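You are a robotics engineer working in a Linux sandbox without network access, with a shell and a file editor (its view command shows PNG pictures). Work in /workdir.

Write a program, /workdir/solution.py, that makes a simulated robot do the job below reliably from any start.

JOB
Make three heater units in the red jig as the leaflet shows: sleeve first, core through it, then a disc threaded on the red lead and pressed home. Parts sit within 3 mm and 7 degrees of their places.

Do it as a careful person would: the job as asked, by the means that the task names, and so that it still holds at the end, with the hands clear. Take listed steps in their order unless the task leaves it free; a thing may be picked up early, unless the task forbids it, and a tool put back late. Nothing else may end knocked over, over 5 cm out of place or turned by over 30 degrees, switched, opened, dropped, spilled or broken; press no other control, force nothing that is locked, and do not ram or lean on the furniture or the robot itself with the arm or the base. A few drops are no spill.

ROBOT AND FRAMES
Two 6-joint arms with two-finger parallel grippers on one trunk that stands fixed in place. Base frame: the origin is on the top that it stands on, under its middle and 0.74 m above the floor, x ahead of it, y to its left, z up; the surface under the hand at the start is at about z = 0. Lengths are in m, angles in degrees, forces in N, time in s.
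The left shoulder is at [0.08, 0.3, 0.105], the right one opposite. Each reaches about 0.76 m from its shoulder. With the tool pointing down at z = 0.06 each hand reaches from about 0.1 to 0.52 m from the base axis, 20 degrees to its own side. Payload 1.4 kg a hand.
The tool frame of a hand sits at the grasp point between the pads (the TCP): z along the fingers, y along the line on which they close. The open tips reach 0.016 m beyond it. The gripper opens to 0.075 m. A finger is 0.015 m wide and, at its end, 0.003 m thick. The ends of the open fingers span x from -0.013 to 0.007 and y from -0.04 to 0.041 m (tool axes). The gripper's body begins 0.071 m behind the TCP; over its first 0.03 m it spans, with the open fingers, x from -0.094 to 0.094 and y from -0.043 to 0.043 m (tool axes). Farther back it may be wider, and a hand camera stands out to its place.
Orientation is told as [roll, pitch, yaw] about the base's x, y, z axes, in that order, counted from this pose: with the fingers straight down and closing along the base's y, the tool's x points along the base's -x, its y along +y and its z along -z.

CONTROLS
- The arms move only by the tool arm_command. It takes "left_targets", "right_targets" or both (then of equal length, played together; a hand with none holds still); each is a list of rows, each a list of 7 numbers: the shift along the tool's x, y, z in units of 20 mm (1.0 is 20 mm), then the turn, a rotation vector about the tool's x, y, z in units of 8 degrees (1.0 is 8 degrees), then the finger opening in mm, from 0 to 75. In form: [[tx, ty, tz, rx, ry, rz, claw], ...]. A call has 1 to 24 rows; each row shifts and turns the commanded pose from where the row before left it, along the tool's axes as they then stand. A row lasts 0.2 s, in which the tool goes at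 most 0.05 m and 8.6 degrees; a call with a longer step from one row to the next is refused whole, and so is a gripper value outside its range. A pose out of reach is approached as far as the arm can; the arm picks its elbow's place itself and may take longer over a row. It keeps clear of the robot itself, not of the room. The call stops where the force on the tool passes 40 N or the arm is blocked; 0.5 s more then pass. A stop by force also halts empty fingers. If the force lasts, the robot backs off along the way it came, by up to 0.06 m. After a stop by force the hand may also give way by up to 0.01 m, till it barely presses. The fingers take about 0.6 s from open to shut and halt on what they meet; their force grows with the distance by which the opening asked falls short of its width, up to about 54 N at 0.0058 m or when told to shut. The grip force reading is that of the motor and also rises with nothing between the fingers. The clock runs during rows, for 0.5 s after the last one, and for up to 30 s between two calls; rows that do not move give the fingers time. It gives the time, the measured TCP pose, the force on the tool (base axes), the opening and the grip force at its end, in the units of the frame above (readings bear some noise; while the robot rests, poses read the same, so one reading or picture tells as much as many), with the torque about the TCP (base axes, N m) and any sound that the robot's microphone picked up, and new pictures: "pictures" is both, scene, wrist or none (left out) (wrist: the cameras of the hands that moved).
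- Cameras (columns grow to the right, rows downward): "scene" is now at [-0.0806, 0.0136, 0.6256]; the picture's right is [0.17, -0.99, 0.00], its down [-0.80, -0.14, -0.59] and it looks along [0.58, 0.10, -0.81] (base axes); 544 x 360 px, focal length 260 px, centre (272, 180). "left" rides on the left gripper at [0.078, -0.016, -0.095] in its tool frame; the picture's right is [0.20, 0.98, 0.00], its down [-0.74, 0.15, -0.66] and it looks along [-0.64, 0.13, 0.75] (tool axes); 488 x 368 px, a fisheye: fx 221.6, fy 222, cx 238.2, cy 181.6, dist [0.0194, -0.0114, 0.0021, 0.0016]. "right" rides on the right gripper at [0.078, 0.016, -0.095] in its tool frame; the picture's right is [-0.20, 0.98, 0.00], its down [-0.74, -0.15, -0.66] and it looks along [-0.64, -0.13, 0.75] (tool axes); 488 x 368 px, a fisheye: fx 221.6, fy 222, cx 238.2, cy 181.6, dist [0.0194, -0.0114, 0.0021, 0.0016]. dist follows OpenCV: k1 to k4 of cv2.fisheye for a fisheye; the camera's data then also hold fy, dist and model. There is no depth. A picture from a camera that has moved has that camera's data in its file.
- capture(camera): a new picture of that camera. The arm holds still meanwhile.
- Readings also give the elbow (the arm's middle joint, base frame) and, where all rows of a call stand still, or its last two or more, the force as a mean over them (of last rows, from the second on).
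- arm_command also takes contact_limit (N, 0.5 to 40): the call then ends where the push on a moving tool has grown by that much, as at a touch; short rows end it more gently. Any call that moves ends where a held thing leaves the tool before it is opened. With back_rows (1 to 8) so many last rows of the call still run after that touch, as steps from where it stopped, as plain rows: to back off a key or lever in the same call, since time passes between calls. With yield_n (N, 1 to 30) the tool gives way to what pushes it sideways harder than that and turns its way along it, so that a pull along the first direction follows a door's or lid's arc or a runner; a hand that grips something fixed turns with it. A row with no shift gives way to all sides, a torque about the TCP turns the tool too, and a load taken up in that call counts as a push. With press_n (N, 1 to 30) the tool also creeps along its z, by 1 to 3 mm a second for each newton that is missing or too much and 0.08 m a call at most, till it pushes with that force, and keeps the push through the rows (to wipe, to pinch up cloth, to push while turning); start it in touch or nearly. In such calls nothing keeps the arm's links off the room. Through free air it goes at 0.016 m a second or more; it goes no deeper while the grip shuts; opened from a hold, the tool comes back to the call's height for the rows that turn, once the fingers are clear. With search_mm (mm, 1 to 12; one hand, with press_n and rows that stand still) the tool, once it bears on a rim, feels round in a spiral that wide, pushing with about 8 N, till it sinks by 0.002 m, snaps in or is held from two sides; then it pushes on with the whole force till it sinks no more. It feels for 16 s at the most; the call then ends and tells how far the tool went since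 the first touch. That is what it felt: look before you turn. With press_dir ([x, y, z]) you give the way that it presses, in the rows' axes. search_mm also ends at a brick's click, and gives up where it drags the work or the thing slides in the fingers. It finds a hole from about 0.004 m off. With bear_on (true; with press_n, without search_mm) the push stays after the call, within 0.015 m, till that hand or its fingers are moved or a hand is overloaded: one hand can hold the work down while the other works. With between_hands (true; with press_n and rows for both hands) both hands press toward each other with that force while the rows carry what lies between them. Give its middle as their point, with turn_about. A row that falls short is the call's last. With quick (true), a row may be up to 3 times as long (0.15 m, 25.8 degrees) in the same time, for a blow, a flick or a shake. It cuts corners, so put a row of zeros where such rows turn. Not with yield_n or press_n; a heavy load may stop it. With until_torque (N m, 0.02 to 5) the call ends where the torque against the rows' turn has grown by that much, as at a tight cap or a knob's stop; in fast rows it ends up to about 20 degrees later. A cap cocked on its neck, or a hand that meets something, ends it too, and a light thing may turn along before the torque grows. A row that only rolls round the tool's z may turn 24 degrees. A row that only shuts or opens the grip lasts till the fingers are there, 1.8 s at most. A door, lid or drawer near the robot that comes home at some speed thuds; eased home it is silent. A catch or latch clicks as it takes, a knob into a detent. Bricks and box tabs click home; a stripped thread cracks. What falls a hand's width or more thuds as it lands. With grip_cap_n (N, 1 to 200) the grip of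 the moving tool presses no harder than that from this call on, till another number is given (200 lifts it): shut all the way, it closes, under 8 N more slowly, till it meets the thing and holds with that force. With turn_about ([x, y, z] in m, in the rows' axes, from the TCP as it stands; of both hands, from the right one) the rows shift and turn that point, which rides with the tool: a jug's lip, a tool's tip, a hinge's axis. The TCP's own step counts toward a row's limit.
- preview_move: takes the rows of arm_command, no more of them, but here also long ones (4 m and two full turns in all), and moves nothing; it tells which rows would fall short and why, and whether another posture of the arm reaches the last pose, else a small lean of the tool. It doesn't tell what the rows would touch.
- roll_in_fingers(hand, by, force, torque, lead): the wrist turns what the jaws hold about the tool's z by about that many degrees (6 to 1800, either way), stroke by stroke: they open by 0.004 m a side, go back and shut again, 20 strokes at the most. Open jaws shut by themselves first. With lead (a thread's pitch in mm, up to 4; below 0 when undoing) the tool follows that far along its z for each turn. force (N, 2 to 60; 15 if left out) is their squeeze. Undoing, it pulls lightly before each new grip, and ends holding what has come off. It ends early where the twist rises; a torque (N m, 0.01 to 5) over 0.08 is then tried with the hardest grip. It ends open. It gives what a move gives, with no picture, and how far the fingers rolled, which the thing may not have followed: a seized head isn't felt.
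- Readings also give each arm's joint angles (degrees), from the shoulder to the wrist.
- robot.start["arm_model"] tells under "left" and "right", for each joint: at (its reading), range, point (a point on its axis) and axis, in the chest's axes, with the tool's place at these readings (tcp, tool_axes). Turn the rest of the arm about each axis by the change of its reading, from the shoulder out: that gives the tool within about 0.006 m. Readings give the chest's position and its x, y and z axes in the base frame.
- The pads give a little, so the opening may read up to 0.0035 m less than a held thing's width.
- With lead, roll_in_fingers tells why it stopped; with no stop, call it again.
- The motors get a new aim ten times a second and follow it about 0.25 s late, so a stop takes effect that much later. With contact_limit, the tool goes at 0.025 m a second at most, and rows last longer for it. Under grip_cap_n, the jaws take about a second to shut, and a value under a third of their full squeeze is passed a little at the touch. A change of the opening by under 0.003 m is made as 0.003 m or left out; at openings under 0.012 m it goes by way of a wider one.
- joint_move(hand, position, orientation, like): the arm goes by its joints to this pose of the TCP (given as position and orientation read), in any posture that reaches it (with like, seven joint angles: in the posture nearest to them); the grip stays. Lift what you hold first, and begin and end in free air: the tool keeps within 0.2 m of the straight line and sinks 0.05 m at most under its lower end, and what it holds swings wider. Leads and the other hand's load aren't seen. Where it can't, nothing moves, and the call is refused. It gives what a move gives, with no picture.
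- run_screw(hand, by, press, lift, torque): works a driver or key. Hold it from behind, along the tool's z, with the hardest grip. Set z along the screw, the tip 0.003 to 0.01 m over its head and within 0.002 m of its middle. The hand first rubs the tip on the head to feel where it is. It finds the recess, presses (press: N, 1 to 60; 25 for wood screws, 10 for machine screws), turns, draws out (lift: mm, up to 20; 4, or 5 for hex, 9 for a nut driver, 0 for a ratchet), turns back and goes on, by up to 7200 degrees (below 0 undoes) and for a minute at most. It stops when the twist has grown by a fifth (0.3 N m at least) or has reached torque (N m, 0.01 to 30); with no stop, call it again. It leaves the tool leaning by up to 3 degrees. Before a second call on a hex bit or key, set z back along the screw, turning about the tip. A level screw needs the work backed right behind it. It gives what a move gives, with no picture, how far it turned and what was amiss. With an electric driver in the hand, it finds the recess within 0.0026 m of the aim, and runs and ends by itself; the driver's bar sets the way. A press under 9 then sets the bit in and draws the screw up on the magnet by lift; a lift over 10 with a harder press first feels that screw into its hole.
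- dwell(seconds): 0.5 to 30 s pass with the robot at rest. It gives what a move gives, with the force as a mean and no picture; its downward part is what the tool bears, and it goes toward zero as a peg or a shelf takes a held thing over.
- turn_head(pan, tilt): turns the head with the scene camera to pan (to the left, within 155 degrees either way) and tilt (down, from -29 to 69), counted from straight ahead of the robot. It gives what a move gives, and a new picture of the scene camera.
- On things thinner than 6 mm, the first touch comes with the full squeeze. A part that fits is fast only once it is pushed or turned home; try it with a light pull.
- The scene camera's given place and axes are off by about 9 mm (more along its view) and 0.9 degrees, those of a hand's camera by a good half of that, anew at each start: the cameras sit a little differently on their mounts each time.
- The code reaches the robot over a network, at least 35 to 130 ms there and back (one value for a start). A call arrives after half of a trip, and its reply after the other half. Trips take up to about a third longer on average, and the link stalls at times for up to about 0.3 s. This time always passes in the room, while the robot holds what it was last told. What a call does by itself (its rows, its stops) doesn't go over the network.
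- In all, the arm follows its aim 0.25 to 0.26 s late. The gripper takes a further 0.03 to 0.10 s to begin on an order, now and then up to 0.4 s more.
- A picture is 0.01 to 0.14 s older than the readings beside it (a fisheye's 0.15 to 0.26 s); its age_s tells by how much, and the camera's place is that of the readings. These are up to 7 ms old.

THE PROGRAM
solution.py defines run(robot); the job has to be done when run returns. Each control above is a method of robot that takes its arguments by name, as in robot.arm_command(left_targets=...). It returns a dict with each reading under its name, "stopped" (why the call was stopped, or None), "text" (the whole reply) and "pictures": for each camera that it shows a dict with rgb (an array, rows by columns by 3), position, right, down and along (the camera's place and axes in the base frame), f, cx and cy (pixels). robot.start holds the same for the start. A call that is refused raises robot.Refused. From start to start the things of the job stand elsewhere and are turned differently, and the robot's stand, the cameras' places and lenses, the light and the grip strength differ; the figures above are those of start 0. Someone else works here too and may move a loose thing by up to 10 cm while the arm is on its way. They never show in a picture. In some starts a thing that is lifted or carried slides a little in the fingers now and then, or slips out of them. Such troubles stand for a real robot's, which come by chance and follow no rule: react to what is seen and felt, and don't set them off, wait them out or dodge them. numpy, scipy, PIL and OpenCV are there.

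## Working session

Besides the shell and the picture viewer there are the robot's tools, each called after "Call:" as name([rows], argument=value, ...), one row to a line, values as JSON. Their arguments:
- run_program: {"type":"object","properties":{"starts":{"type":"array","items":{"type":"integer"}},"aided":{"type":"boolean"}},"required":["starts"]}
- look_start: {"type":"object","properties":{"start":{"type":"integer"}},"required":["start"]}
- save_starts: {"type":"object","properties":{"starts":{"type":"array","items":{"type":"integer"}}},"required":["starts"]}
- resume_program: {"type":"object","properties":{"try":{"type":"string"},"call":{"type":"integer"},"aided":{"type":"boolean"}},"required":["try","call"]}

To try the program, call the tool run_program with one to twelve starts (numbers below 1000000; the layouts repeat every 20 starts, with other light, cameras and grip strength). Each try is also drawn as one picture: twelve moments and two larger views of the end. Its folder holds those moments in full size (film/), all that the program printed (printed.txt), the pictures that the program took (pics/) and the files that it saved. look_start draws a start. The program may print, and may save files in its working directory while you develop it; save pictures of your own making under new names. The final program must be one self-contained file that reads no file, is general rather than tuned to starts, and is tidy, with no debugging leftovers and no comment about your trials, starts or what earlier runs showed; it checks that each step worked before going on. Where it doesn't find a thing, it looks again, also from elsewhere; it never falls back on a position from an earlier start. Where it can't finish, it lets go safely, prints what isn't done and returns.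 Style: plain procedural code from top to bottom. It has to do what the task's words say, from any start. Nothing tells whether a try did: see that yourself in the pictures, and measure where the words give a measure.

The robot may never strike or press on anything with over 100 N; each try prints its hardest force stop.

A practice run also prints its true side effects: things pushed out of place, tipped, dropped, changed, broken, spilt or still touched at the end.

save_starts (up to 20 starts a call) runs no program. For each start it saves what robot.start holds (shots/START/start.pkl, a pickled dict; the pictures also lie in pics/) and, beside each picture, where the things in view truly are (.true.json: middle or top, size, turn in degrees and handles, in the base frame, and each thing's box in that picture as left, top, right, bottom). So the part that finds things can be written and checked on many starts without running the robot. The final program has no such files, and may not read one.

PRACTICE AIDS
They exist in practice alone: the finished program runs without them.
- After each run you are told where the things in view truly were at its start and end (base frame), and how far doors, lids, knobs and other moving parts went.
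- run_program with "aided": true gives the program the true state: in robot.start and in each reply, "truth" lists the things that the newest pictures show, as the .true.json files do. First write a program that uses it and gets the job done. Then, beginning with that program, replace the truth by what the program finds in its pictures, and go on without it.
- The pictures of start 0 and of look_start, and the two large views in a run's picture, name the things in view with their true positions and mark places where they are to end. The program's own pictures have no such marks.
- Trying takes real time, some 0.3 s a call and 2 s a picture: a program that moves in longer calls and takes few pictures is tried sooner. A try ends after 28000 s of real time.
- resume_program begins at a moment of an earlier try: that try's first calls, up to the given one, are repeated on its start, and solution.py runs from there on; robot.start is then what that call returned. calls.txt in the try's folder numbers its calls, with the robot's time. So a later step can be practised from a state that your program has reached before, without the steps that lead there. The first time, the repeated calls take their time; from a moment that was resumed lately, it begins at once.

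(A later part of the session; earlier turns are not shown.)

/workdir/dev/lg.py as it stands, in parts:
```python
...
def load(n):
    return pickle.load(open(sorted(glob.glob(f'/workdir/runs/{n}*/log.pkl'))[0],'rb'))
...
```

```bash
cd /workdir/dev; cat src/i_set.py src/k_run.py debug.py build.sh lg.sh show.py off.py
```

```text
# ---------------------------------------------------------------- fitting a part

def see_seated(view, kind, hole, slack=0.5):
    """Fits a part at its seat in the jig, with this much doubt in mm about its height."""
    seat = KINDS[kind]["seat"]
    sunk = {"sleeve": MM - seat, "core": PIN_LENGTH, "disc": 0.0}[kind]
    doubt = spread((0.5, 0.5, slack), (1.2, 1.2, 20 if kind == "core" else 1))
    return see_part(view, kind, socket("jig", hole, seat), doubt, sunk, pivot=max(0.0, -seat))


def find_mouth(view, kind, hole):
    """Where the part's lower end has to go in, in the jig's frame."""
    mouth = socket("jig", hole, KINDS[kind]["seat"] + KINDS[kind]["depth"])[:3, 3]
    if kind != "sleeve":
        below, length = ("sleeve", SLEEVE_LENGTH) if kind == "core" else ("core", CORE_LENGTH)
        pose, report = see_seated(view, below, hole, 0.2)
        if report["share"] > 0.5:
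            mouth = apply(pose, length * UP)
    return apply(inverse(PLACES["jig"]), mouth)


def over(grip, held, place):
    """The tool's pose that holds the part upright with its lower end at place."""
    axes = hand_axes(grip["set"], grip["lean"])
    turn = turn_onto(axes @ held[:3, 2], UP) @ axes
    return frame(turn, place - turn @ held[:3, 3])


def see_held(view, kind, held):
    """The part's pose in the tool frame as this picture shows it, or None."""
    pinch = KINDS[kind]["grip"] + 4 * MM
    found = [see_part(view, kind, view["tool"] @ held, doubt, pivot=pinch)
             for doubt in (spread((0.4, 0.4, 0.3), (0.7, 0.7, 1)), spread((2.5, 0.6, 3), (1, 8, 1)))]
    pose, report = max(found, key=lambda f: f[1]["score"] - 6 * (f is found[1]))
    return inverse(view["tool"]) @ pose if report["share"] > 0.35 else None


def set_in(kind, hole, grip, held):
    """Puts the held part into its place. Returns True once it has gone all the way down."""
    hand, facts = grip["hand"], KINDS[kind]
    travel(hand, over(grip, held, socket("jig", hole, facts["seat"] + facts["depth"] + 0.028)[:3, 3]))
    view = look(hand)
    if not holding(hand, kind) or not sight_block(hand, view, "jig"):
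        return False
    mouth = find_mouth(view, kind, hole)
    heading = about_z(grip["set"])
    aside = heading[:, 1] * (1 if heading[:, 1] @ (PLACES["jig"] - socket("jig", hole))[:3, 3] > 0 else -1)
    for attempt in range(3):
        spot = apply(PLACES["jig"], mouth) + 0.010 * UP + 0.013 * aside - 0.022 * heading[:, 0]
        move(hand, over(grip, held, spot), stride=0.012, rest=1)
        view = look(hand)
        sight_block(hand, view, "jig", close=True)
        seen = see_held(view, kind, held)
        say("held", held, "seen", seen, "mouth", mouth * 1e3)
        held = held if seen is None else seen
        move(hand, over(grip, held, apply(PLACES["jig"], mouth) + 0.010 * UP), stride=0.012)
        for gap in (0.005, 0.003):
            settle(hand, over(grip, held, apply(PLACES["jig"], mouth) + gap * UP))
            if gap > 0.004:
                sight_block(hand, look(hand), "jig", close=True)
        blocked = lower(hand, gap + 0.009)
        if not blocked:
            blocked = lower(hand, facts["depth"] - 0.009 + 0.009, 4 * MM)
        view = look(hand)
        sight_block(hand, view, "jig", close=True)
        end = apply(inverse(PLACES["jig"]) @ view["tool"], held[:3, 3])
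        say("RESULT", kind, "blocked", blocked, "end-mouth", (end - mouth) * 1e3, "above seat %.1f" % ((end[2] - facts["seat"]) * 1e3))
        if end[2] < facts["seat"] + 0.008:
            return True
        rise(hand, mouth[2] - end[2] + 0.010)
    return False


def press_home(hand):
    """Pushes the held disc down its lead until it snaps home."""
    for _ in range(12):
        if "snap" in LINK["heard"] or not command(hand, [shifted(HANDS[hand]["aim"], -2 * MM * UP)]):
            break
    say("PRESS", LINK["heard"], LINK["reply"][hand + "_force"])
    return "snap" in LINK["heard"]


def let_go(hand, kind):
    move(hand, tool_pose(hand))
    set_fingers(hand, KINDS[kind]["opening"])
    rise(hand, 0.06)

# ---------------------------------------------------------------- the job

def add_part(kind, hole):
    """Fetches one part and fits it at this hole. Returns True once it is seen to sit there."""
    for _ in range(4):
        if not STOCK[kind]:
            take_stock(kind)
        grip = choose_grip(kind, hole)
        if grip is None:
            return False
        hand = grip["hand"]
        held = pick(kind, grip)
        if held is None:
            STOCK[kind] = []
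            continue
        LINK["heard"] = ""
        done = set_in(kind, hole, grip, held) and (kind != "disc" or press_home(hand))
        let_go(hand, kind)
        view = look(hand)
        sight_block(hand, view, "jig")
        pose, report = see_seated(view, kind, hole, 1.5)
        say("SEATED", kind, hole, done, inverse(socket("jig", hole, KINDS[kind]["seat"])) @ pose, report["share"])
        if report["share"] > 0.5:
            return True
    return False


def run(robot):
    LINK.update(robot=robot, reply=robot.start, heard="")
    UNITS[:] = [0, 0, 0]
    STOCK.update(sleeve=[], core=[], disc=[])
    for hand, side in (("left", 1), ("right", -1)):
        HANDS[hand] = {"base": np.array([0.06, 0.3 * side, 0.0]), "aim": reading(hand), "busy": False,
                       "opening": 0.075, "tilt": np.eye(3),
                       "mount": inverse(reading(hand)) @ take_picture(hand)["eye"]}
    for hand in HANDS:
        find_mount(hand)
    overview()
    for hand in HANDS:
        survey(hand, "jig")
    take_stock("core")
    for count, kind in enumerate(KINDS):
        for hole in range(3):
            if UNITS[hole] == count and add_part(kind, hole):
                UNITS[hole] += 1
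    use(None)
    print("units", UNITS)


# ================================================================ DEBUG
import os, pickle, time, traceback, sys
np.set_printoptions(precision=2, suppress=True, linewidth=250)
_D = dict(depth=0, calls=0, fits=[], pics={}, out=None, t=0.0, pic=None)
def _f(x):
    if isinstance(x, np.ndarray) and x.shape == (4, 4):
        z = x[:3, 2]
        return '<%.1f %.1f %.1f|y%.1f z%.1f,%.1f>' % (*x[:3, 3] * 1e3, bearing(x[:3, 0]), *np.degrees(np.arcsin(np.clip(z[:2], -1, 1))))
    if isinstance(x, dict):
        if 'rgb' in x: return 'pic%s' % x.get('n')
        return '{' + ' '.join('%s:%s' % (k, _f(v)) for k, v in x.items() if k != 'doubt') + '}'
    if isinstance(x, (list, tuple)): return '[' + ' '.join(map(_f, x[:8])) + ']'
    if isinstance(x, (float, np.floating)): return '%.4g' % x
    if callable(x): return x.__qualname__.split('.')[0]
    return str(x)
def say(*a):
    _D['out'].write('%3d %5.1f %s%s\n' % (_D['calls'], _D['t'], '  ' * _D['depth'], ' '.join(map(_f, a)))); _D['out'].flush()
class _Robot:
    def __init__(s, r): s.r = r; s.start = r.start; s.Refused = r.Refused
    def __getattr__(s, n):
        def call(**k):
            r = getattr(s.r, n)(**k)
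            if n != 'preview_move': _D['calls'] += 1; _D['t'] = r.get('time', _D['t'])
            elif 'every row' not in r['text']: say('PREVIEW', r['text'][:140])
            if n == 'capture': r['pictures'][k['camera']]['n'] = _D['calls']; c = _D.setdefault('caps', {}); c[_D['calls']] = len(c)
            if n not in ('capture', 'preview_move'):
                extra = [l for l in r['text'].split('\n') if not l.startswith(('left_', 'right_', 'left joints allow', 'right joints allow', 'time', 'chest', 'head', 'truth'))]
                extra = ' '.join(extra).strip()
                if extra or r.get('stopped'): say('!!', n, r.get('stopped'), extra[:400])
                if VERBOSE:
                    h = 'left' if 'left_targets' in k else 'right'
                    say('.', h, len(k.get(h + '_targets', [])), 'lag', (np.array(r[h + '_position']) - HANDS[h]['aim'][:3, 3]) * 1e3, r[h + '_force'], r[h + '_opening'], r[h + '_grip_force'])
            if 'truth' in r: _D.setdefault('truth', {})[_D['calls']] = r['truth']
            return r
        return call
def _trace(name):
    f = globals()[name]
    def g(*a, **k):
        say('>', name, *a); _D['depth'] += 1
        try: r = f(*a, **k)
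        finally: _D['depth'] -= 1
        if r is not None: say('<', name, r)
        return r
    globals()[name] = g
_fit = fit
def fit(views, shape, guess, doubt, *a, **k):
    pose, rep = _fit(views, shape, guess, doubt, *a, **k)
    v = views[0]
    o = shape(v, apply(inverse(pose), v['eye'][:3, 3])); px, n, seen = outline_pixels(v, pose, o)
    _D['fits'].append((v.get('n'), _f(shape), px.astype(np.float32), seen, rep['share']))
    st = step_of(inverse(guess) @ pose)
    say('fit', v, _D.pop('kind', None) or shape, 'step', st[:3] * 1e3, np.degrees(st[3:]), 'sh %.2f seen %.2f sw %.2f sc %.0f' % (rep['share'], rep['seen'], rep['swell'], rep['score']))
    return pose, rep
_see = see_part
def see_part(view, kind, *a, **k):
    _D['kind'] = kind
    return _see(view, kind, *a, **k)
_sight = sight_block
def sight_block(hand, view, name, *a, **k):
    r = _sight(hand, view, name, *a, **k)
    _D['pics'][view['n']].update(eye=view['eye'], tool=view['tool'], places=dict(PLACES), over=view.get('over'))
    return r
_look = look
def look(hand):
    v = _look(hand)
    _D['pics'][v['n']] = dict({k: x for k, x in v.items() if k not in ('image', 'slopes', 'rgb', 'clear')}, hand=hand, opening=LINK['reply'][hand + '_opening'], places=dict(PLACES))
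    return v
VERBOSE = True
for _n in 'find_mount overview survey take_stock choose_grip pick add_part fetch set_in insert press_home recover inspect find_stray put_back'.split():
    if _n in globals(): _trace(_n)
_run = run
def run(robot):
    _D['out'] = open('log.txt', 'w'); t = time.process_time()
    try: _run(_Robot(robot))
    except Exception:
        say(traceback.format_exc()); print(traceback.format_exc()[-1200:])
    finally:
        say('END', PLACES, [np.degrees(Rotation.from_matrix(h['tilt']).as_rotvec()) for h in HANDS.values()])
        print('calls', _D['calls'], 'time', _D['t'], 'cpu %.0f' % (time.process_time() - t))
        pickle.dump({k: _D.get(k) for k in ('fits', 'pics', 'truth', 'caps')}, open('dbg.pkl', 'wb'))
#!/bin/bash
# build.sh [extra files...]
cd /workdir/dev
python3 - "$@" <<'P'
import sys,glob,re
t=''
for f in sorted(glob.glob('src/*.py'))+sys.argv[1:]:
    t+=open(f).read().strip('\n')+'\n\n\n'
t=t.rstrip('\n')+'\n'
compile(t,'solution.py','exec');open('/workdir/solution.py','w').write(t);print(len(t.splitlines()),'lines')
P
#!/bin/bash
# lg.sh RUN : log without the motion lines and the unremarkable block fits
grep -v "^ *[0-9]* *[0-9.]* *\. " /workdir/runs/$1*/log.txt | grep -v "block_shape.* sh 0\.[6-9]" | grep -v PREVIEW | sed 's/source:.*//; s/  */ /g' | cut -c1-170
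"""show.py RUN cols scale half|0 n... : pictures with fit overlays; half>0 crops round the last part fitted"""
import sys,glob,pickle,cv2,numpy as np
from mont import mont
run,cols,scale,half=sys.argv[1],int(sys.argv[2]),float(sys.argv[3]),int(sys.argv[4])
d=sorted(glob.glob(f'/workdir/runs/{run}*'))[0];D=pickle.load(open(d+'/dbg.pkl','rb'))
files=sorted(glob.glob(d+'/pics/*.png'),key=lambda f:(int(f.split('/')[-1].split('_')[0]),f))
files=[f for f in files if not f.split('/')[-1].startswith('000_')]
caps=D.get('caps') or {}
ims=[];labs=[]
for a in sys.argv[5:]:
    raw=a.endswith('r');n=int(a.rstrip('r'))
    im=cv2.imread(files[caps[n]]);fits=[f for f in D['fits'] if f[0]==n]
    x0=y0=0
    if half:
        parts=[f for f in fits if 'block' not in f[1]]
        c=(parts[-1][2].max(0)+parts[-1][2].min(0))/2 if parts else (240,150)
        x0=int(np.clip(c[0]-half,0,im.shape[1]-2*half));y0=int(np.clip(c[1]-half,0,im.shape[0]-2*half));im=im[y0:y0+2*half,x0:x0+2*half]
    im=cv2.resize(im,None,fx=scale,fy=scale,interpolation=cv2.INTER_CUBIC)
    for _,name,px,seen,share in ([] if raw else fits):
        for p,s in zip(px,seen):
            q=(p-[x0,y0]+0.5)*scale-0.5
            if np.abs(q).max()<5000: cv2.circle(im,tuple(np.round(q*16).astype(int).tolist()),16 if scale>1.6 else 6,(255,0,255) if not s else (0,255,255) if 'block' in name else (0,255,0),-1,cv2.LINE_AA,4)
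    ims.append(im);labs.append(a)
mont(ims,'/workdir/v/a.png',cols,1,labs)
import glob,pickle,time
from lg import *
for f in sorted(glob.glob('/workdir/dev/src/*.py')): exec(compile(open(f).read(),f,'exec'))
np.set_printoptions(precision=2,suppress=True,linewidth=200)
def overlay(view,items,centre=None,half=40,scale=5):
    im=np.ascontiguousarray(view['rgb'][:,:,::-1]).copy()
    if centre is None: x0,y0=0,0
    else:
        x0=int(np.clip(centre[0]-half,0,im.shape[1]-2*half));y0=int(np.clip(centre[1]-half,0,im.shape[0]-2*half));im=im[y0:y0+2*half,x0:x0+2*half]
    im=cv2.resize(im,None,fx=scale,fy=scale,interpolation=cv2.INTER_CUBIC)
    for shape,pose,col in items:
        o=shape(view,apply(inverse(pose),view['eye'][:3,3]));px,n,seen=outline_pixels(view,pose,o)
        for p,s in zip(px,seen):
            q=(p-[x0,y0]+0.5)*scale-0.5
            if np.abs(q).max()<5000: cv2.circle(im,tuple(np.round(q*16).astype(int).tolist()),16 if scale>1.6 else 8,col if s else (255,0,255),-1,cv2.LINE_AA,4)
    return im
def relook(reply,hand):
    global take_picture
    LINK['reply']=reply
    take_picture=lambda c: make_view(reply['pictures'][c])
    return look(hand)
class Run:
    def __init__(s,n):
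        s.d=sorted(glob.glob(f'/workdir/runs/{n}*'))[0];s.D=pickle.load(open(s.d+'/dbg.pkl','rb'))
        f=sorted(glob.glob(s.d+'/pics/*.png'),key=lambda f:(int(f.split('/')[-1].split('_')[0]),f));s.files=[x for x in f if not x.split('/')[-1].startswith('000_')]
    def view(s,n):
        p=s.D['pics'][n];v=make_view(dict(p,rgb=cv2.imread(s.files[s.D['caps'][n]])[:,:,::-1].copy()));v['eye']=p['eye'];v.pop('maps',0)
        for side in(-1,1):
            c=finger_corners(side,p['opening']);hide(v,v['tool'],c[[0,1,2,4,6]]);hide(v,v['tool'],c[2:])
        PLACES.update(p['places']);h=p['hand'];HANDS.setdefault(h,dict(base=np.array([0.06,0.3 if h=='left' else -0.3,0]),tilt=np.eye(3)))
        return v
def rep_(t,P,r): print(t,P[:3,3]*1e3,'yaw %.1f'%bearing(P[:3,0]),'tilt',np.degrees(P[:2,2]),'sh %.2f seen %.2f sw %.2f sc %.0f'%(r['share'],r['seen'],r['swell'],r['score']),r['doubt'][:3]*1e3,np.degrees(r['doubt'][3:]))
```

View /workdir/start0/pics/000_scene.png

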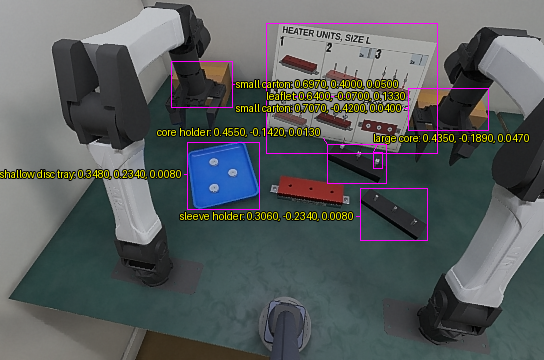

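```bash
cd /workdir/dev; ls /workdir/runs; ls /workdir/runs/013_start1; ./lg.sh 013_start1/ 2>/dev/null | head -5; grep -v "^ *[0-9]* *[0-9.]* *\. " /workdir/runs/013_start1/log.txt | grep -v "block_shape.* sh 0\.[6-9]" | grep -v PREVIEW | grep -v "stops so far" | sed 's/source:.*//; s/  */ /g' | cut -c1-170 | head -150
```

```text
002_start3
003_start0
004_start0
005_start2
006_start0
007_start0
008_start0
009_start0
010_start0
011_start0
012_start0
013_start1
013_start15
013_start5
calls.txt
dbg.pkl
film
film.png
log.txt
pics
printed.txt
solution.py
 2 0.0 > find_mount left
 7 8.8 fit pic5 fingers_outline step [-1.84 -6.78 0.33] [ 0.15 -0.09 0.07] sh 0.94 seen 1.00 sw 0.17 sc 132
 7 8.8 < find_mount True
 7 8.8 > find_mount right
 12 17.9 fit pic10 fingers_outline step [ 1.89 -0.53 4.28] [0.03 0.16 0.11] sh 0.95 seen 1.00 sw 0.23 sc 134
 12 17.9 < find_mount True
 12 17.9 > overview
 13 17.9 > survey left jig
 16 29.1 spot jig <324.0 68.0 30.0|y-90.0 z0.0,0.0> 0.7259
 16 29.1 < survey pic16
 16 29.1 > survey right jig
 21 44.1 spot jig <327.2 103.3 30.0|y-87.0 z0.0,0.0> 0.6196
 21 44.1 < survey pic21
 21 44.1 > take_stock core
 21 44.1 > survey right core holder
 23 48.9 spot core holder <488.0 -108.0 26.0|y-78.0 z0.0,0.0> 0.7337
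 23 48.9 < survey pic23
 23 48.9 fit pic23 core step [-0.26 0.67 0.06] [-0.8 -0.46 -2.86] sh 0.81 seen 1.00 sw 0.29 sc 76
 23 48.9 fit pic23 core step [ 0.12 0.04 -0.03] [ 0.97 -1.1 1.68] sh 0.83 seen 1.00 sw 0.30 sc 73
 23 48.9 fit pic23 core step [0.4 0.19 0.01] [-1.19 -1.29 7.18] sh 0.80 seen 1.00 sw 0.35 sc 70
 23 48.9 > add_part sleeve 0
 23 48.9 > take_stock sleeve
 23 48.9 > survey right sleeve holder
 26 56.5 spot sleeve holder <196.0 -148.0 16.0|y-84.0 z0.0,0.0> 0.8686
 26 56.5 < survey pic26
 26 56.5 fit pic26 sleeve step [-0.23 -0.02 0.02] [ 0.76 -0.14 -0. ] sh 0.79 seen 1.00 sw 0.32 sc 25
 26 56.5 fit pic26 sleeve step [-0.4 -0.21 0. ] [0.27 0.34 0. ] sh 0.90 seen 1.00 sw 0.38 sc 28
 26 56.5 fit pic26 sleeve step [0. 0.02 0.01] [ 0.55 -0.04 0. ] sh 0.87 seen 1.00 sw 0.45 sc 28
 26 56.5 > choose_grip sleeve 0
 26 56.5 < choose_grip {cost:0.9048 hand:right lean:25 pick:17.09 set:33.55 
 26 56.5 > pick sleeve {cost:0.9048 hand:right lean:25 pick:17.09 set:33.55 
 28 62.4 fit pic28 sleeve step [-0.04 0.05 0.02] [0.11 0.02 0. ] sh 0.94 seen 1.00 sw 0.48 sc 30
 39 73.3 < pick <11.9 0.0 34.5|y180.0 z-24.8,-0.0>
 39 73.3 > set_in sleeve 0 {cost:0.9048 hand:right lean:25 pick:17.09 set:33.55 
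 44 81.7 fit pic44 sleeve step [ 0.44 -0.23 0.34] [-0.2 -0.53 -0. ] sh 0.91 seen 0.50 sw 0.43 sc 15
 44 81.7 fit pic44 sleeve step [-0.67 -0.12 1.3 ] [-0.11 -0.95 0. ] sh 0.96 seen 0.50 sw 0.47 sc 18
 44 81.7 held <11.9 0.0 34.5|y180.0 z-24.8,-0.0> seen <11.1 -0.3 34.5|y180.0 z-24.3,0.2> mouth [-55. -0. 0.]
 60 94.2 RESULT sleeve blocked True end-mouth [ -0.27 0.66 -15.93] above seat -1.6
 60 94.2 < set_in True
 64 99.2 fit pic64 sleeve step [ 0.11 -0.28 -1.95] [ 0.37 0.07 -0. ] sh 0.83 seen 1.00 sw 0.56 sc 22
 64 99.2 SEATED sleeve 0 True <0.1 -0.2 -1.9|y-0.0 z0.1,-0.4> 0.8322
 64 99.2 < add_part True
 64 99.2 > add_part sleeve 1
 64 99.2 > choose_grip sleeve 1
 64 99.2 < choose_grip {cost:0.782 hand:right lean:20 pick:17.09 set:23.57 
 64 99.2 > pick sleeve {cost:0.782 hand:right lean:20 pick:17.09 set:23.57 
 67 106.5 fit pic67 sleeve step [0.49 0.1 0.01] [ 0.66 -0.18 -0.01] sh 0.89 seen 1.00 sw 0.35 sc 28
 77 116.5 < pick <10.8 0.0 36.1|y180.0 z-19.3,0.0>
 77 116.5 > set_in sleeve 1 {cost:0.782 hand:right lean:20 pick:17.09 set:23.57 
 82 124.7 fit pic82 sleeve step [ 0.3 -0.14 0.2 ] [-0.26 -0.36 -0. ] sh 0.94 seen 0.55 sw 0.43 sc 19
 82 124.7 fit pic82 sleeve step [-0.32 -0.06 0.99] [-0.2 -0.12 -0. ] sh 0.96 seen 0.53 sw 0.43 sc 19
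 82 124.7 held <10.8 0.0 36.1|y180.0 z-19.3,0.0> seen <10.3 -0.2 36.1|y180.0 z-18.9,0.3> mouth [-0. 0. 0.]
 95 134.6 RESULT sleeve blocked True end-mouth [ 0.24 0.88 -15.78] above seat -1.5
 95 134.6 < set_in True
 99 139.6 fit pic99 sleeve step [ 0.1 -0.25 -1.57] [0.29 0.22 0. ] sh 0.84 seen 1.00 sw 0.48 sc 23
 99 139.6 SEATED sleeve 1 True <0.0 -0.2 -1.6|y0.0 z0.2,-0.3> 0.8443
 99 139.6 < add_part True
 99 139.6 > add_part sleeve 2
 99 139.6 > choose_grip sleeve 2
 99 139.6 < choose_grip {cost:0.8979 hand:right lean:20 pick:17.09 set:23.57 
 99 139.6 > pick sleeve {cost:0.8979 hand:right lean:20 pick:17.09 set:23.57 
101 144.5 fit pic101 sleeve step [-0.04 0.23 0.04] [0.54 0.16 0. ] sh 0.88 seen 1.00 sw 0.45 sc 28
111 154.8 < pick <11.2 0.0 36.0|y180.0 z-19.5,-0.0>
111 154.8 > set_in sleeve 2 {cost:0.8979 hand:right lean:20 pick:17.09 set:23.57 
115 160.9 fit pic115 sleeve step [ 0.42 -0.16 0.27] [-0.21 -0.52 -0. ] sh 0.91 seen 0.55 sw 0.41 sc 18
115 160.9 fit pic115 sleeve step [-0.42 -0.06 0.96] [-0.25 -1.33 0. ] sh 0.94 seen 0.55 sw 0.44 sc 19
115 160.9 held <11.2 0.0 36.0|y180.0 z-19.5,-0.0> seen <10.5 -0.2 36.0|y180.0 z-19.0,0.2> mouth [55. 0. 0.]
133 174.6 RESULT sleeve blocked True end-mouth [ 0.21 2.61 -17.62] above seat -3.3
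133 174.6 < set_in True
137 179.6 fit pic137 sleeve step [ 0.37 -0.25 -1.87] [ 0.3 0.53 -0. ] sh 0.91 seen 1.00 sw 0.45 sc 25
137 179.6 SEATED sleeve 2 True <0.2 -0.2 -1.9|y-0.0 z0.5,-0.3> 0.909
137 179.6 < add_part True
137 179.6 > add_part core 0
137 179.6 > choose_grip core 0
137 179.6 < choose_grip {cost:2.593 hand:right lean:30 pick:20.94 set:-266.5 
137 179.6 > pick core {cost:2.593 hand:right lean:30 pick:20.94 set:-266.5 
140 187.2 fit pic140 core step [0.43 0.11 0.07] [-1.37 -1.7 8.81] sh 0.78 seen 1.00 sw 0.27 sc 67
150 198.5 < pick <25.0 0.0 52.9|y180.0 z-31.4,0.0>
150 198.5 > set_in core 0 {cost:2.593 hand:right lean:30 pick:20.94 set:-266.5 
153 204.7 fit pic153 sleeve step [ 1.35 -0.56 -0.21] [0.33 1.88 0. ] sh 0.82 seen 1.00 sw 0.35 sc 18
155 206.9 fit pic155 core step [-0.08 -0.21 -0.12] [ 0.09 -0.16 -0.06] sh 0.47 seen 0.38 sw 0.13 sc 16
155 206.9 fit pic155 core step [ 0.68 -0.33 -0.59] [ 0.14 0.08 -0.01] sh 0.49 seen 0.37 sw 0.12 sc 16
155 206.9 held <25.0 0.0 52.9|y180.0 z-31.4,0.0> seen <25.0 -0.1 53.0|y-179.9 z-31.3,-0.1> mouth [-53.14 -0.65 15.48]
177 223.8 RESULT core blocked True end-mouth [ 0.49 -0.79 -16.94] above seat 25.8
180 227.0 fit pic180 core step [ 0.01 -0.01 -0.05] [-0.06 -0.07 0.02] sh 0.48 seen 0.35 sw 0.12 sc 15
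180 227.0 fit pic180 core step [ 1.03 -0.2 -0.6 ] [0.08 0.37 0.01] sh 0.50 seen 0.37 sw 0.12 sc 16
180 227.0 held <25.0 -0.1 53.0|y-179.9 z-31.3,-0.1> seen <24.9 -0.2 53.1|y-180.0 z-31.2,-0.0> mouth [-53.14 -0.65 15.48]
201 243.3 RESULT core blocked True end-mouth [ 0.3 -0.32 -17.22] above seat 25.6
204 246.6 fit pic204 core step [ 0.02 -0. -0.02] [-0.02 0.08 0.02] sh 0.52 seen 0.35 sw 0.11 sc 17
204 246.6 fit pic204 core step [ 1.04 -0.2 -0.56] [0.13 0.6 0.02] sh 0.54 seen 0.37 sw 0.11 sc 18
204 246.6 held <24.9 -0.2 53.1|y-180.0 z-31.2,-0.0> seen <25.0 -0.2 53.1|y-180.0 z-31.3,-0.0> mouth [-53.14 -0.65 15.48]
223 261.3 RESULT core blocked True end-mouth [ 1.67 -0.85 -16.85] above seat 25.9
224 263.0 < set_in False
228 267.8 fit pic228 core step [ 0.13 0.69 -0.78] [-2.09 1.7 3.09] sh 0.82 seen 1.00 sw 0.34 sc 52
228 267.8 SEATED core 0 False <-0.7 -0.3 -0.7|y3.1 z1.6,2.1> 0.8212
228 267.8 < add_part True
228 267.8 > add_part core 1
228 267.8 > choose_grip core 1
228 267.8 < choose_grip {cost:1.46 hand:right lean:30 pick:15.41 set:3.544 
228 267.8 > pick core {cost:1.46 hand:right lean:30 pick:15.41 set:3.544 
231 274.8 fit pic231 core step [ 0.24 -0.4 -0.03] [ 0.66 -1.04 -0.01] sh 0.85 seen 1.00 sw 0.27 sc 75
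241 286.1 < pick <25.4 0.0 53.0|y180.0 z-29.6,0.0>
241 286.1 > set_in core 1 {cost:1.46 hand:right lean:30 pick:15.41 set:3.544 
244 292.2 fit pic244 sleeve step [-0.3 -1.05 -0.14] [ 1.39 -0.39 0. ] sh 0.84 seen 1.00 sw 0.43 sc 21
246 294.6 fit pic246 core step [ 0.08 -0.09 -0.07] [-0.2 -0.8 0.05] sh 0.42 seen 0.37 sw 0.12 sc 13
246 294.6 fit pic246 core step [ 1.5 -0.18 -0.98] [-0.32 -0.53 0.03] sh 0.42 seen 0.40 sw 0.13 sc 15
246 294.6 held <25.4 0.0 53.0|y180.0 z-29.6,0.0> seen <24.8 -0.2 53.4|y179.9 z-28.8,0.2> mouth [-0.4 -1.43 15.56]
272 314.7 RESULT core blocked True end-mouth [ 0.79 1.01 -43.01] above seat -0.2
272 314.7 < set_in True
276 319.7 fit pic276 core step [-0.06 -0.15 0.68] [-2.65 0.98 -1.74] sh 0.86 seen 1.00 sw 0.42 sc 56
276 319.7 SEATED core 1 True <-0.6 -1.4 0.7|y-1.8 z1.0,2.6> 0.8626
276 319.7 < add_part True
276 319.7 > add_part core 2
276 319.7 > choose_grip core 2
276 319.7 < choose_grip {cost:1.283 hand:right lean:25 pick:10.89 set:3.447 
276 319.7 > pick core {cost:1.283 hand:right lean:25 pick:10.89 set:3.447 
278 324.5 fit pic278 core step [0.18 0.07 0.02] [-1.71 -0.64 -6.89] sh 0.84 seen 1.00 sw 0.31 sc 73
287 335.0 < pick <20.9 0.0 53.8|y180.0 z-26.5,0.0>
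287 335.0 > set_in core 2 {cost:1.283 hand:right lean:25 pick:10.89 set:3.447 
289 339.0 fit pic289 sleeve step [ 0.16 -1.14 -0.14] [ 1.46 -0.22 -0. ] sh 0.85 seen 1.00 sw 0.36 sc 21
291 341.1 fit pic291 core step [-0.29 -0.14 -0.24] [-0.21 0.1 0.03] sh 0.44 seen 0.35 sw 0.22 sc 14
291 341.1 fit pic291 core step [ 0.31 -0.21 -0.76] [-0.2 0.38 0.03] sh 0.45 seen 0.35 sw 0.13 sc 15
291 341.1 held <20.9 0.0 53.8|y180.0 z-26.5,0.0> seen <21.3 -0.3 53.9|y180.0 z-26.6,0.2> mouth [55.1 -1.54 15.56]
311 356.7 RESULT core blocked True end-mouth [ 0.51 -0.55 -17.11] above seat 25.8
314 359.9 fit pic314 core step [-0.09 -0.02 -0.08] [-0.02 0.16 0.01] sh 0.52 seen 0.35 sw 0.16 sc 17
314 359.9 fit pic314 core step [ 0.64 -0.09 -0.56] [-0.04 0.53 0.01] sh 0.51 seen 0.37 sw 0.15 sc 17
314 359.9 held <21.3 -0.3 53.9|y180.0 z-26.6,0.2> seen <21.5 -0.3 53.9|y180.0 z-26.8,0.2> mouth [55.1 -1.54 15.56]
327 369.9 RESULT core blocked True end-mouth [-0.48 0.39 -2.7 ] above seat 40.2
330 373.1 fit pic330 core step [-0.02 0.01 -0.04] [0.04 0.08 0.04] sh 0.50 seen 0.37 sw 0.14 sc 17
330 373.1 fit pic330 core step [ 0.74 -0.07 -0.5 ] [0.06 0.51 0.03] sh 0.50 seen 0.37 sw 0.13 sc 17
330 373.1 held <21.5 -0.3 53.9|y180.0 z-26.8,0.2> seen <21.6 -0.3 53.9|y179.9 z-26.9,0.2> mouth [55.1 -1.54 15.56]
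343 383.0 RESULT core blocked True end-mouth [-1.41 1.71 -2.7 ] above seat 40.2
344 384.9 < set_in False
348 389.6 fit pic348 core step [-0.4 0.1 0.33] [ 0.69 -0.28 -17.45] sh 0.15 seen 1.00 sw 0.17 sc 9
348 389.6 SEATED core 2 False <-0.2 0.4 0.3|y-17.5 z-0.4,-0.6> 0.1521
348 389.6 > take_stock core
348 389.6 > survey right core holder
350 394.2 spot core holder <500.2 -111.0 26.0|y-75.0 z0.0,0.0> 0.7784
350 394.2 < survey pic350
350 394.2 fit pic350 core step [-0.23 0.79 0.11] [-2.95 -0.32 -0.16] sh 0.07 seen 1.00 sw 0.20 sc 4
350 394.2 fit pic350 core step [ 0.1 -2.11 -0.16] [5.84 0.19 0.56] sh 0.19 seen 1.00 sw 0.64 sc 4
350 394.2 fit pic350 core step [0.54 0.73 0.12] [-2.9 0.96 -0.3 ] sh 0.07 seen 1.00 sw 0.24 sc 4
350 394.2 > choose_grip core 2
350 394.2 < add_part False
350 394.2 > add_part disc 0
350 394.2 > take_stock disc
350 394.2 > survey left tray
354 405.7 spot tray <348.0 312.0 16.0|y-165.0 z0.0,0.0> 0.6741
354 405.7 < survey pic354
354 405.7 fit pic354 disc step [1.2 0.4 0.32] [ 0.4 -1.7 0. ] sh 0.77 seen 0.90 sw 0.35 sc 45
```

```bash
cd /workdir/dev; cat > /tmp/tr.py <<'E'
import pickle,glob,json,collections
for r in ['009_start0','011_start0','012_start0','013_start1','013_start5','013_start15']:
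    try: D=pickle.load(open(f'/workdir/runs/{r}/dbg.pkl','rb'))
    except Exception as e: print(r,e); continue
    T=D.get('truth') or {}
    seen=collections.OrderedDict()
    for n,t in T.items():
        for th in t:
            if any(k in th['name'] for k in ('sleeve','core','disc')) and 'holder' not in th['name'] and 'tray' not in th['name']:
                key=(th['name'],tuple(th.get('middle',th.get('top'))))
                seen.setdefault(key,[]).append(n)
    print(r,len(T))
    for k,v in seen.items():
        if len(v)>2: print('  ',k,v[0],v[-1],len(v))
names=collections.Counter()
for f in glob.glob('/workdir/shots/*/pics/*.true.json'):
    j=json.load(open(f))
    for th in (j if isinstance(j,list) else j['things']): names[(th['name'],)]+=1
print(names)
print(t[:2])
E
python3 /tmp/tr.py | cut -c1-400 | head -120; cat t_dims.py | head -70
```

```text
exec(open('off.py').read())
from scipy.optimize import least_squares
import sys
G=globals()
def bundle(run,kind,names,seat):
    R=Run(run);views=[]
    for n in sorted(R.D['pics']):
        if R.D['pics'][n].get('over')!='jig':continue
        v=R.view(n);v['eye']=inverse(PLACES['jig'])@v['eye'];v['h']=R.D['pics'][n]['hand'];views.append(v)
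    def extra(v,eye):
        if kind=='disc': return disc_shape(0)(v,eye)
        return np.vstack([core_shape(PIN_LENGTH)(v,eye),arc(0.3*MM,LEAD_END,bearing(eye)+150,bearing(eye)+210,3,REDDER)])
    P,r=fit(views,extra,frame(None,[0,0,seat]),spread(2,(2,2,10)));rep_('joint',P,r)
    for v in views:
        Q,r=fit([v],extra,P,spread((3,3,0.01),0.01));print(v['h'][0],'%.0f %.0f'%(np.linalg.norm(v['eye'][:3,3]-P[:3,3])*1e3,np.degrees(np.arcsin(unit(v['eye'][:3,3]-P[:3,3])[2]))),(Q-P)[:2,3]*1e3,'%.2f %.2f'%(r['share'],r['swell']),end=' | ')
    print()
    x=np.r_[[G[n]*1e3 for n in names],BLOCKS['jig'][1]*1e3,BLOCKS['jig'][2]*1e3,np.zeros(6),np.zeros(4),np.zeros(6*len(views))];k=len(names)
    def outl(x,i):
        for n,val in zip(names,x):G[n]=val*MM
        v=views[i];J=nudge(x[k+12+6*i:][:6]*MM);Q=J@P@nudge(x[k+2:k+8]*MM);o=block_shape('jig')(v,v['eye'][:3,3]).copy()
        o[:,1]*=x[k]/55;o[:,2]*=x[k+1]/13.5;s=2*(v['h']=='left')
        return [(J,o,x[k+8+s]),(Q,extra(v,apply(inverse(P),v['eye'][:3,3])),x[k+9+s])]
    for it in range(2):
        E=[]
        for i,v in enumerate(views):
            e=[]
            for pose,o,sw in outl(x,i):
                px,n,seen=outline_pixels(v,pose,o);off,st=nearest_edges(v,px+sw*n,n,o[:,6:],2);e.append((px+(off+sw)[:,None]*n,n,seen*(st>4)))
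            E.append(e)
        def res(x):
            out=[]
            for i,v in enumerate(views):
                for (pose,o,sw),(e,n,w) in zip(outl(x,i),E[i]):
                    out.append((((pixels_of(v,pose,o[:,:3])-e)*n).sum(1)+sw)*w if len(o)==len(e) else w*0.)
            return np.r_[np.concatenate(out),x[k+2:k+8]*1e-3]
        x=least_squares(res,x,loss='soft_l1',f_scale=0.3,max_nfev=6,diff_step=None).x
    print(dict(zip(names+['jigW','jigS'],x.round(2))),'swell jig/part right,left',x[k+8:k+12]);Q=P@nudge(x[k+2:k+8]*MM);print('pose',Q[:3,3]*1e3,np.degrees(Q[:2,2]),'rms',np.sqrt(np.mean(res(x)**2)))
    print('jig dz',x[k+14::6])
    for n,val in zip(names,x):G[n]=val*MM
    return [overlay(v,[(extra,nudge(x[k+12+6*i:][:6]*MM)@Q,(0,255,0))],pixels_of(v,P,[[0,0,0.004 if kind=='disc' else 0.062]])[0],45,4) for i,v in enumerate(views) if i in(3,7,8,12)]
ims=bundle('011','disc',['DISC_RADIUS','DISC_HEIGHT'],0.025)
ims+=bundle('012','core',['COLLAR_WIDTH','COLLAR_HEIGHT','LEAD_END'],-0.028)
mont(ims,'/workdir/v/a.png',4)Traceback (most recent call last):
  File "/tmp/tr.py", line 10, in <module>
    key=(th['name'],tuple(th.get('middle',th.get('top'))))
                    ~~~~~^^^^^^^^^^^^^^^^^^^^^^^^^^^^^^^^
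TypeError: 'NoneType' object is not iterable
```

```bash
cd /workdir/dev; python3 - <<'E' | cut -c1-600 | head
import pickle
D=pickle.load(open('/workdir/runs/013_start1/dbg.pkl','rb'));T=D['truth']
print(len(T)); t=T[list(T)[20]]
for th in t[:4]: print(th)
E
cat /workdir/runs/013_start1/printed.txt | head -20; tail -3 /workdir/runs/013_start1/calls.txt | cut -c1-200
```

```text
624
{'name': 'large sleeve', 'centre': [0.197, -0.103, 0.019], 'size': [0.006, 0.006, 0.03], 'yaw': -87.0, 'tilt': 0, 'foot_top_z': [0.004, 0.034]}
{'name': 'large core', 'centre': [0.49, -0.063, 0.047], 'size': [0.009, 0.009, 0.085], 'yaw': -87.0, 'tilt': 2, 'foot_top_z': [0.004, 0.089]}
{'name': 'large sleeve', 'centre': [0.2, -0.155, 0.019], 'size': [0.006, 0.006, 0.03], 'yaw': -87.0, 'tilt': 0, 'foot_top_z': [0.004, 0.034]}
{'name': 'large core', 'centre': [0.497, -0.114, 0.047], 'size': [0.009, 0.009, 0.085], 'yaw': -78.0, 'tilt': 2, 'foot_top_z': [0.004, 0.089]}
units [2, 2, 1]
calls 624 time 663.1 cpu 57
631 658.6 s arm_command
632 658.6 s capture
633 663.1 s arm_command
```

```bash
cd /workdir/dev; cat > /workdir/dev/tr.py <<'E'
import pickle,glob,json,collections,sys
for r in sys.argv[1:]:
    try: D=pickle.load(open(f'/workdir/runs/{r}/dbg.pkl','rb'))
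    except Exception as e: print(r,e); continue
    T=D.get('truth') or {}
    seen=collections.OrderedDict()
    for n,t in T.items():
        for th in t:
            if any(k in th['name'] for k in ('sleeve','core','disc')) and 'holder' not in th['name'] and 'tray' not in th['name']:
                key=(th['name'],tuple(th['centre']),tuple(th['foot_top_z']),th['tilt'])
                seen.setdefault(key,[]).append(n)
    print(r,len(T))
    for k,v in seen.items():
        if len(v)>8 and v[-1]-v[0]>15: print('  ',k,v[0],v[-1],len(v))
E
python3 tr.py 009_start0 011_start0 012_start0 013_start1 | cut -c1-120 | head -120
python3 - <<'E'
import glob,json,collections
names=collections.Counter()
for f in glob.glob('/workdir/shots/*/pics/*.true.json'):
    j=json.load(open(f))
    if isinstance(j,dict): j=[v for v in j.values() if isinstance(v,list)][0]
    for th in j: names[(th['name'],tuple(th['size']))]+=1
print(names)
E
```

```text
009_start0 208
   ('large sleeve', (0.334, -0.19, 0.019), (0.004, 0.034), 0) 1 45 39
   ('large core', (0.476, -0.094, 0.047), (0.004, 0.089), 2) 1 208 132
   ('large sleeve', (0.306, -0.234, 0.019), (0.004, 0.034), 0) 1 45 39
   ('large core', (0.454, -0.141, 0.047), (0.004, 0.089), 2) 1 208 208
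   ('large sleeve', (0.278, -0.278, 0.019), (0.004, 0.034), 0) 1 45 39
   ('large core', (0.435, -0.189, 0.047), (0.004, 0.089), 2) 1 86 86
   ('large disc', (0.296, 0.24, 0.008), (0.004, 0.012), 0) 1 208 172
   ('large disc', (0.356, 0.204, 0.008), (0.004, 0.012), 0) 1 141 110
   ('large disc', (0.385, 0.27, 0.008), (0.004, 0.012), 0) 1 208 201
   ('large sleeve', (0.307, -0.234, 0.019), (0.004, 0.034), 0) 46 208 163
   ('large sleeve', (0.278, -0.277, 0.019), (0.004, 0.034), 0) 46 208 163
   ('large sleeve', (0.327, -0.02, 0.031), (0.015, 0.046), 2) 68 208 16
   ('large sleeve', (0.327, -0.02, 0.031), (0.016, 0.046), 0) 71 153 72
   ('large sleeve', (0.327, -0.02, 0.031), (0.015, 0.046), 3) 101 192 28
   ('large sleeve', (0.327, -0.02, 0.031), (0.016, 0.046), 1) 104 164 12
   ('large core', (0.327, -0.02, 0.047), (0.004, 0.089), 0) 116 153 38
   ('large core', (0.328, -0.021, 0.046), (0.003, 0.089), 3) 167 186 18
011_start0 85
   ('large sleeve', (0.327, -0.02, 0.031), (0.015, 0.046), 2) 1 85 75
   ('large core', (0.476, -0.094, 0.047), (0.004, 0.089), 2) 1 85 85
   ('large sleeve', (0.307, -0.234, 0.019), (0.004, 0.034), 0) 1 85 71
   ('large core', (0.454, -0.141, 0.047), (0.004, 0.089), 2) 1 85 85
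   ('large sleeve', (0.278, -0.277, 0.019), (0.004, 0.034), 0) 1 85 63
   ('large core', (0.328, -0.019, 0.047), (0.004, 0.089), 2) 1 85 75
   ('large disc', (0.329, -0.019, 0.061), (0.057, 0.066), 2) 1 85 75
   ('large disc', (0.385, 0.27, 0.008), (0.004, 0.012), 0) 1 85 65
   ('large disc', (0.296, 0.24, 0.008), (0.004, 0.012), 0) 20 85 17
012_start0 85
   ('large sleeve', (0.327, -0.02, 0.031), (0.016, 0.046), 0) 1 85 80
   ('large core', (0.476, -0.094, 0.047), (0.004, 0.089), 2) 1 85 76
   ('large sleeve', (0.307, -0.234, 0.019), (0.004, 0.034), 0) 1 85 72
   ('large core', (0.454, -0.141, 0.047), (0.004, 0.089), 2) 1 85 85
   ('large sleeve', (0.278, -0.277, 0.019), (0.004, 0.034), 0) 1 85 68
   ('large core', (0.327, -0.02, 0.047), (0.004, 0.089), 0) 1 85 85
   ('large disc', (0.385, 0.27, 0.008), (0.004, 0.012), 0) 1 85 65
   ('large disc', (0.296, 0.24, 0.008), (0.004, 0.012), 0) 2 85 30
   ('large disc', (0.356, 0.204, 0.008), (0.004, 0.012), 0) 2 85 67
013_start1 624
   ('large core', (0.49, -0.063, 0.047), (0.004, 0.089), 2) 1 285 163
   ('large core', (0.497, -0.114, 0.047), (0.004, 0.089), 2) 1 239 125
   ('large core', (0.508, -0.165, 0.047), (0.004, 0.089), 2) 1 148 123
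   ('large disc', (0.28, 0.314, 0.008), (0.004, 0.012), 0) 1 379 368
   ('large disc', (0.335, 0.271, 0.008), (0.004, 0.012), 0) 1 363 363
   ('large disc', (0.371, 0.333, 0.008), (0.004, 0.012), 0) 1 371 368
   ('large sleeve', (0.197, -0.103, 0.019), (0.004, 0.034), 0) 16 109 94
   ('large sleeve', (0.2, -0.155, 0.019), (0.004, 0.034), 0) 16 75 60
   ('large sleeve', (0.203, -0.207, 0.019), (0.004, 0.034), 0) 16 38 23
   ('large sleeve', (0.327, 0.135, 0.031), (0.016, 0.046), 0) 59 622 155
   ('large sleeve', (0.327, 0.08, 0.031), (0.016, 0.046), 0) 97 273 171
   ('large sleeve', (0.327, 0.025, 0.031), (0.016, 0.046), 0) 135 622 473
   ('large sleeve', (0.327, 0.135, 0.031), (0.015, 0.046), 3) 172 616 346
   ('large sleeve', (0.327, 0.135, 0.031), (0.015, 0.046), 2) 195 575 22
   ('large core', (0.328, 0.134, 0.047), (0.004, 0.089), 3) 226 393 140
   ('large sleeve', (0.327, 0.08, 0.031), (0.015, 0.046), 2) 261 622 319
   ('large core', (0.328, 0.08, 0.047), (0.004, 0.089), 2) 274 622 299
   ('large core', (0.383, 0.034, 0.005), (0.0, 0.009), 90) 347 622 272
   ('large disc', (0.336, 0.271, 0.008), (0.004, 0.012), 0) 364 462 83
   ('large disc', (0.372, 0.333, 0.008), (0.004, 0.012), 0) 367 460 77
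   ('large core', (0.328, 0.134, 0.046), (0.004, 0.089), 3) 394 576 33
   ('large core', (0.328, 0.134, 0.046), (0.003, 0.089), 4) 395 614 18
   ('large core', (0.328, 0.136, 0.046), (0.004, 0.089), 4) 436 481 46
   ('large disc', (0.372, 0.332, 0.008), (0.004, 0.012), 0) 461 556 96
   ('large core', (0.328, 0.136, 0.046), (0.004, 0.089), 3) 485 524 34
   ('large core', (0.328, 0.134, 0.047), (0.004, 0.089), 2) 525 575 20
   ('large disc', (0.231, 0.109, 0.004), (0.0, 0.008), 180) 525 622 63
   ('large core', (0.328, 0.134, 0.046), (0.004, 0.089), 4) 580 616 30
Counter({('large core', (0.009, 0.009, 0.085)): 162, ('large disc', (0.025, 0.025, 0.008)): 153, ('shallow disc tray', (0.17, 0.2, 0.016)): 60, ('small carton', (0.2, 0.11, 0.08)): 60, ('core holder', (0.16, 0.048, 0.026)): 60, ('sleeve holder', (0.16, 0.048, 0.016)): 60, ('leaflet', (0.42, 0.193, 0.265)): 57, ('small carton', (0.17, 0.12, 0.1)): 57, ('large sleeve', (0.006, 0.006, 0.03)): 54})
```

```bash
cd /workdir/dev; cat > tq.py <<'E'
import pickle,sys
D=pickle.load(open(f'/workdir/runs/{sys.argv[1]}/dbg.pkl','rb'));T=D['truth'];key=sys.argv[2]
for a in sys.argv[3:]:
    lo,hi=(map(int,a.split('-')) if '-' in a else (int(a),int(a)))
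    for n in range(lo,hi+1):
        if n in T: print(n,[(t['name'].split()[-1],t['centre'],t['foot_top_z'],t['tilt']) for t in T[n] if any(k in t['name'] for k in key.split(',')) and 'holder' not in t['name'] and 'tray' not in t['name'] and (t['centre'][2]>0.025 or t['tilt']>30) and not (t['name'].endswith('core') and t['foot_top_z']==[0.004,0.089] and t['centre'][0]>0.4)])
E
python3 tq.py 013_start1 core 168-177 199-201 221-223 309-311 325-327 | cut -c1-200; python3 tq.py 013_start1 sleeve 160 177 | cut -c1-250
```

```text
168 [('core', [0.326, 0.131, 0.093], [0.05, 0.135], 1)]
169 [('core', [0.326, 0.131, 0.093], [0.05, 0.135], 1)]
170 [('core', [0.326, 0.132, 0.09], [0.048, 0.133], 1)]
171 [('core', [0.326, 0.132, 0.087], [0.045, 0.13], 1)]
172 [('core', [0.326, 0.132, 0.085], [0.042, 0.127], 1)]
173 [('core', [0.326, 0.132, 0.082], [0.04, 0.125], 1)]
174 [('core', [0.326, 0.132, 0.078], [0.035, 0.121], 1)]
175 [('core', [0.326, 0.132, 0.074], [0.031, 0.116], 1)]
176 [('core', [0.326, 0.131, 0.074], [0.031, 0.116], 0)]
177 [('core', [0.326, 0.131, 0.074], [0.031, 0.116], 0)]
199 [('core', [0.326, 0.131, 0.074], [0.031, 0.116], 1)]
200 [('core', [0.326, 0.131, 0.074], [0.031, 0.116], 0)]
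201 [('core', [0.326, 0.131, 0.074], [0.031, 0.116], 0)]
221 [('core', [0.325, 0.13, 0.076], [0.033, 0.118], 1)]
222 [('core', [0.326, 0.13, 0.074], [0.031, 0.117], 1)]
223 [('core', [0.326, 0.13, 0.074], [0.031, 0.117], 1)]
309 [('core', [0.323, 0.025, 0.075], [0.032, 0.117], 0), ('core', [0.328, 0.08, 0.047], [0.004, 0.089], 2), ('core', [0.328, 0.134, 0.047], [0.004, 0.089], 3)]
310 [('core', [0.323, 0.025, 0.074], [0.031, 0.116], 0), ('core', [0.328, 0.08, 0.047], [0.004, 0.089], 2), ('core', [0.328, 0.134, 0.047], [0.004, 0.089], 3)]
311 [('core', [0.323, 0.025, 0.074], [0.031, 0.116], 0), ('core', [0.328, 0.08, 0.047], [0.004, 0.089], 2), ('core', [0.328, 0.134, 0.047], [0.004, 0.089], 3)]
325 [('core', [0.324, 0.026, 0.089], [0.046, 0.131], 0), ('core', [0.328, 0.08, 0.047], [0.004, 0.089], 2), ('core', [0.328, 0.134, 0.047], [0.004, 0.089], 3)]
326 [('core', [0.324, 0.026, 0.088], [0.046, 0.131], 0), ('core', [0.328, 0.08, 0.047], [0.004, 0.089], 2), ('core', [0.328, 0.134, 0.047], [0.004, 0.089], 3)]
327 [('core', [0.324, 0.026, 0.088], [0.046, 0.131], 0), ('core', [0.328, 0.08, 0.047], [0.004, 0.089], 2), ('core', [0.328, 0.134, 0.047], [0.004, 0.089], 3)]
160 [('sleeve', [0.327, 0.025, 0.031], [0.016, 0.046], 0), ('sleeve', [0.327, 0.08, 0.031], [0.016, 0.046], 0), ('sleeve', [0.327, 0.135, 0.031], [0.016, 0.046], 0)]
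177 [('sleeve', [0.327, 0.025, 0.031], [0.016, 0.046], 0), ('sleeve', [0.327, 0.08, 0.031], [0.016, 0.046], 0), ('sleeve', [0.327, 0.135, 0.031], [0.015, 0.046], 3)]
```

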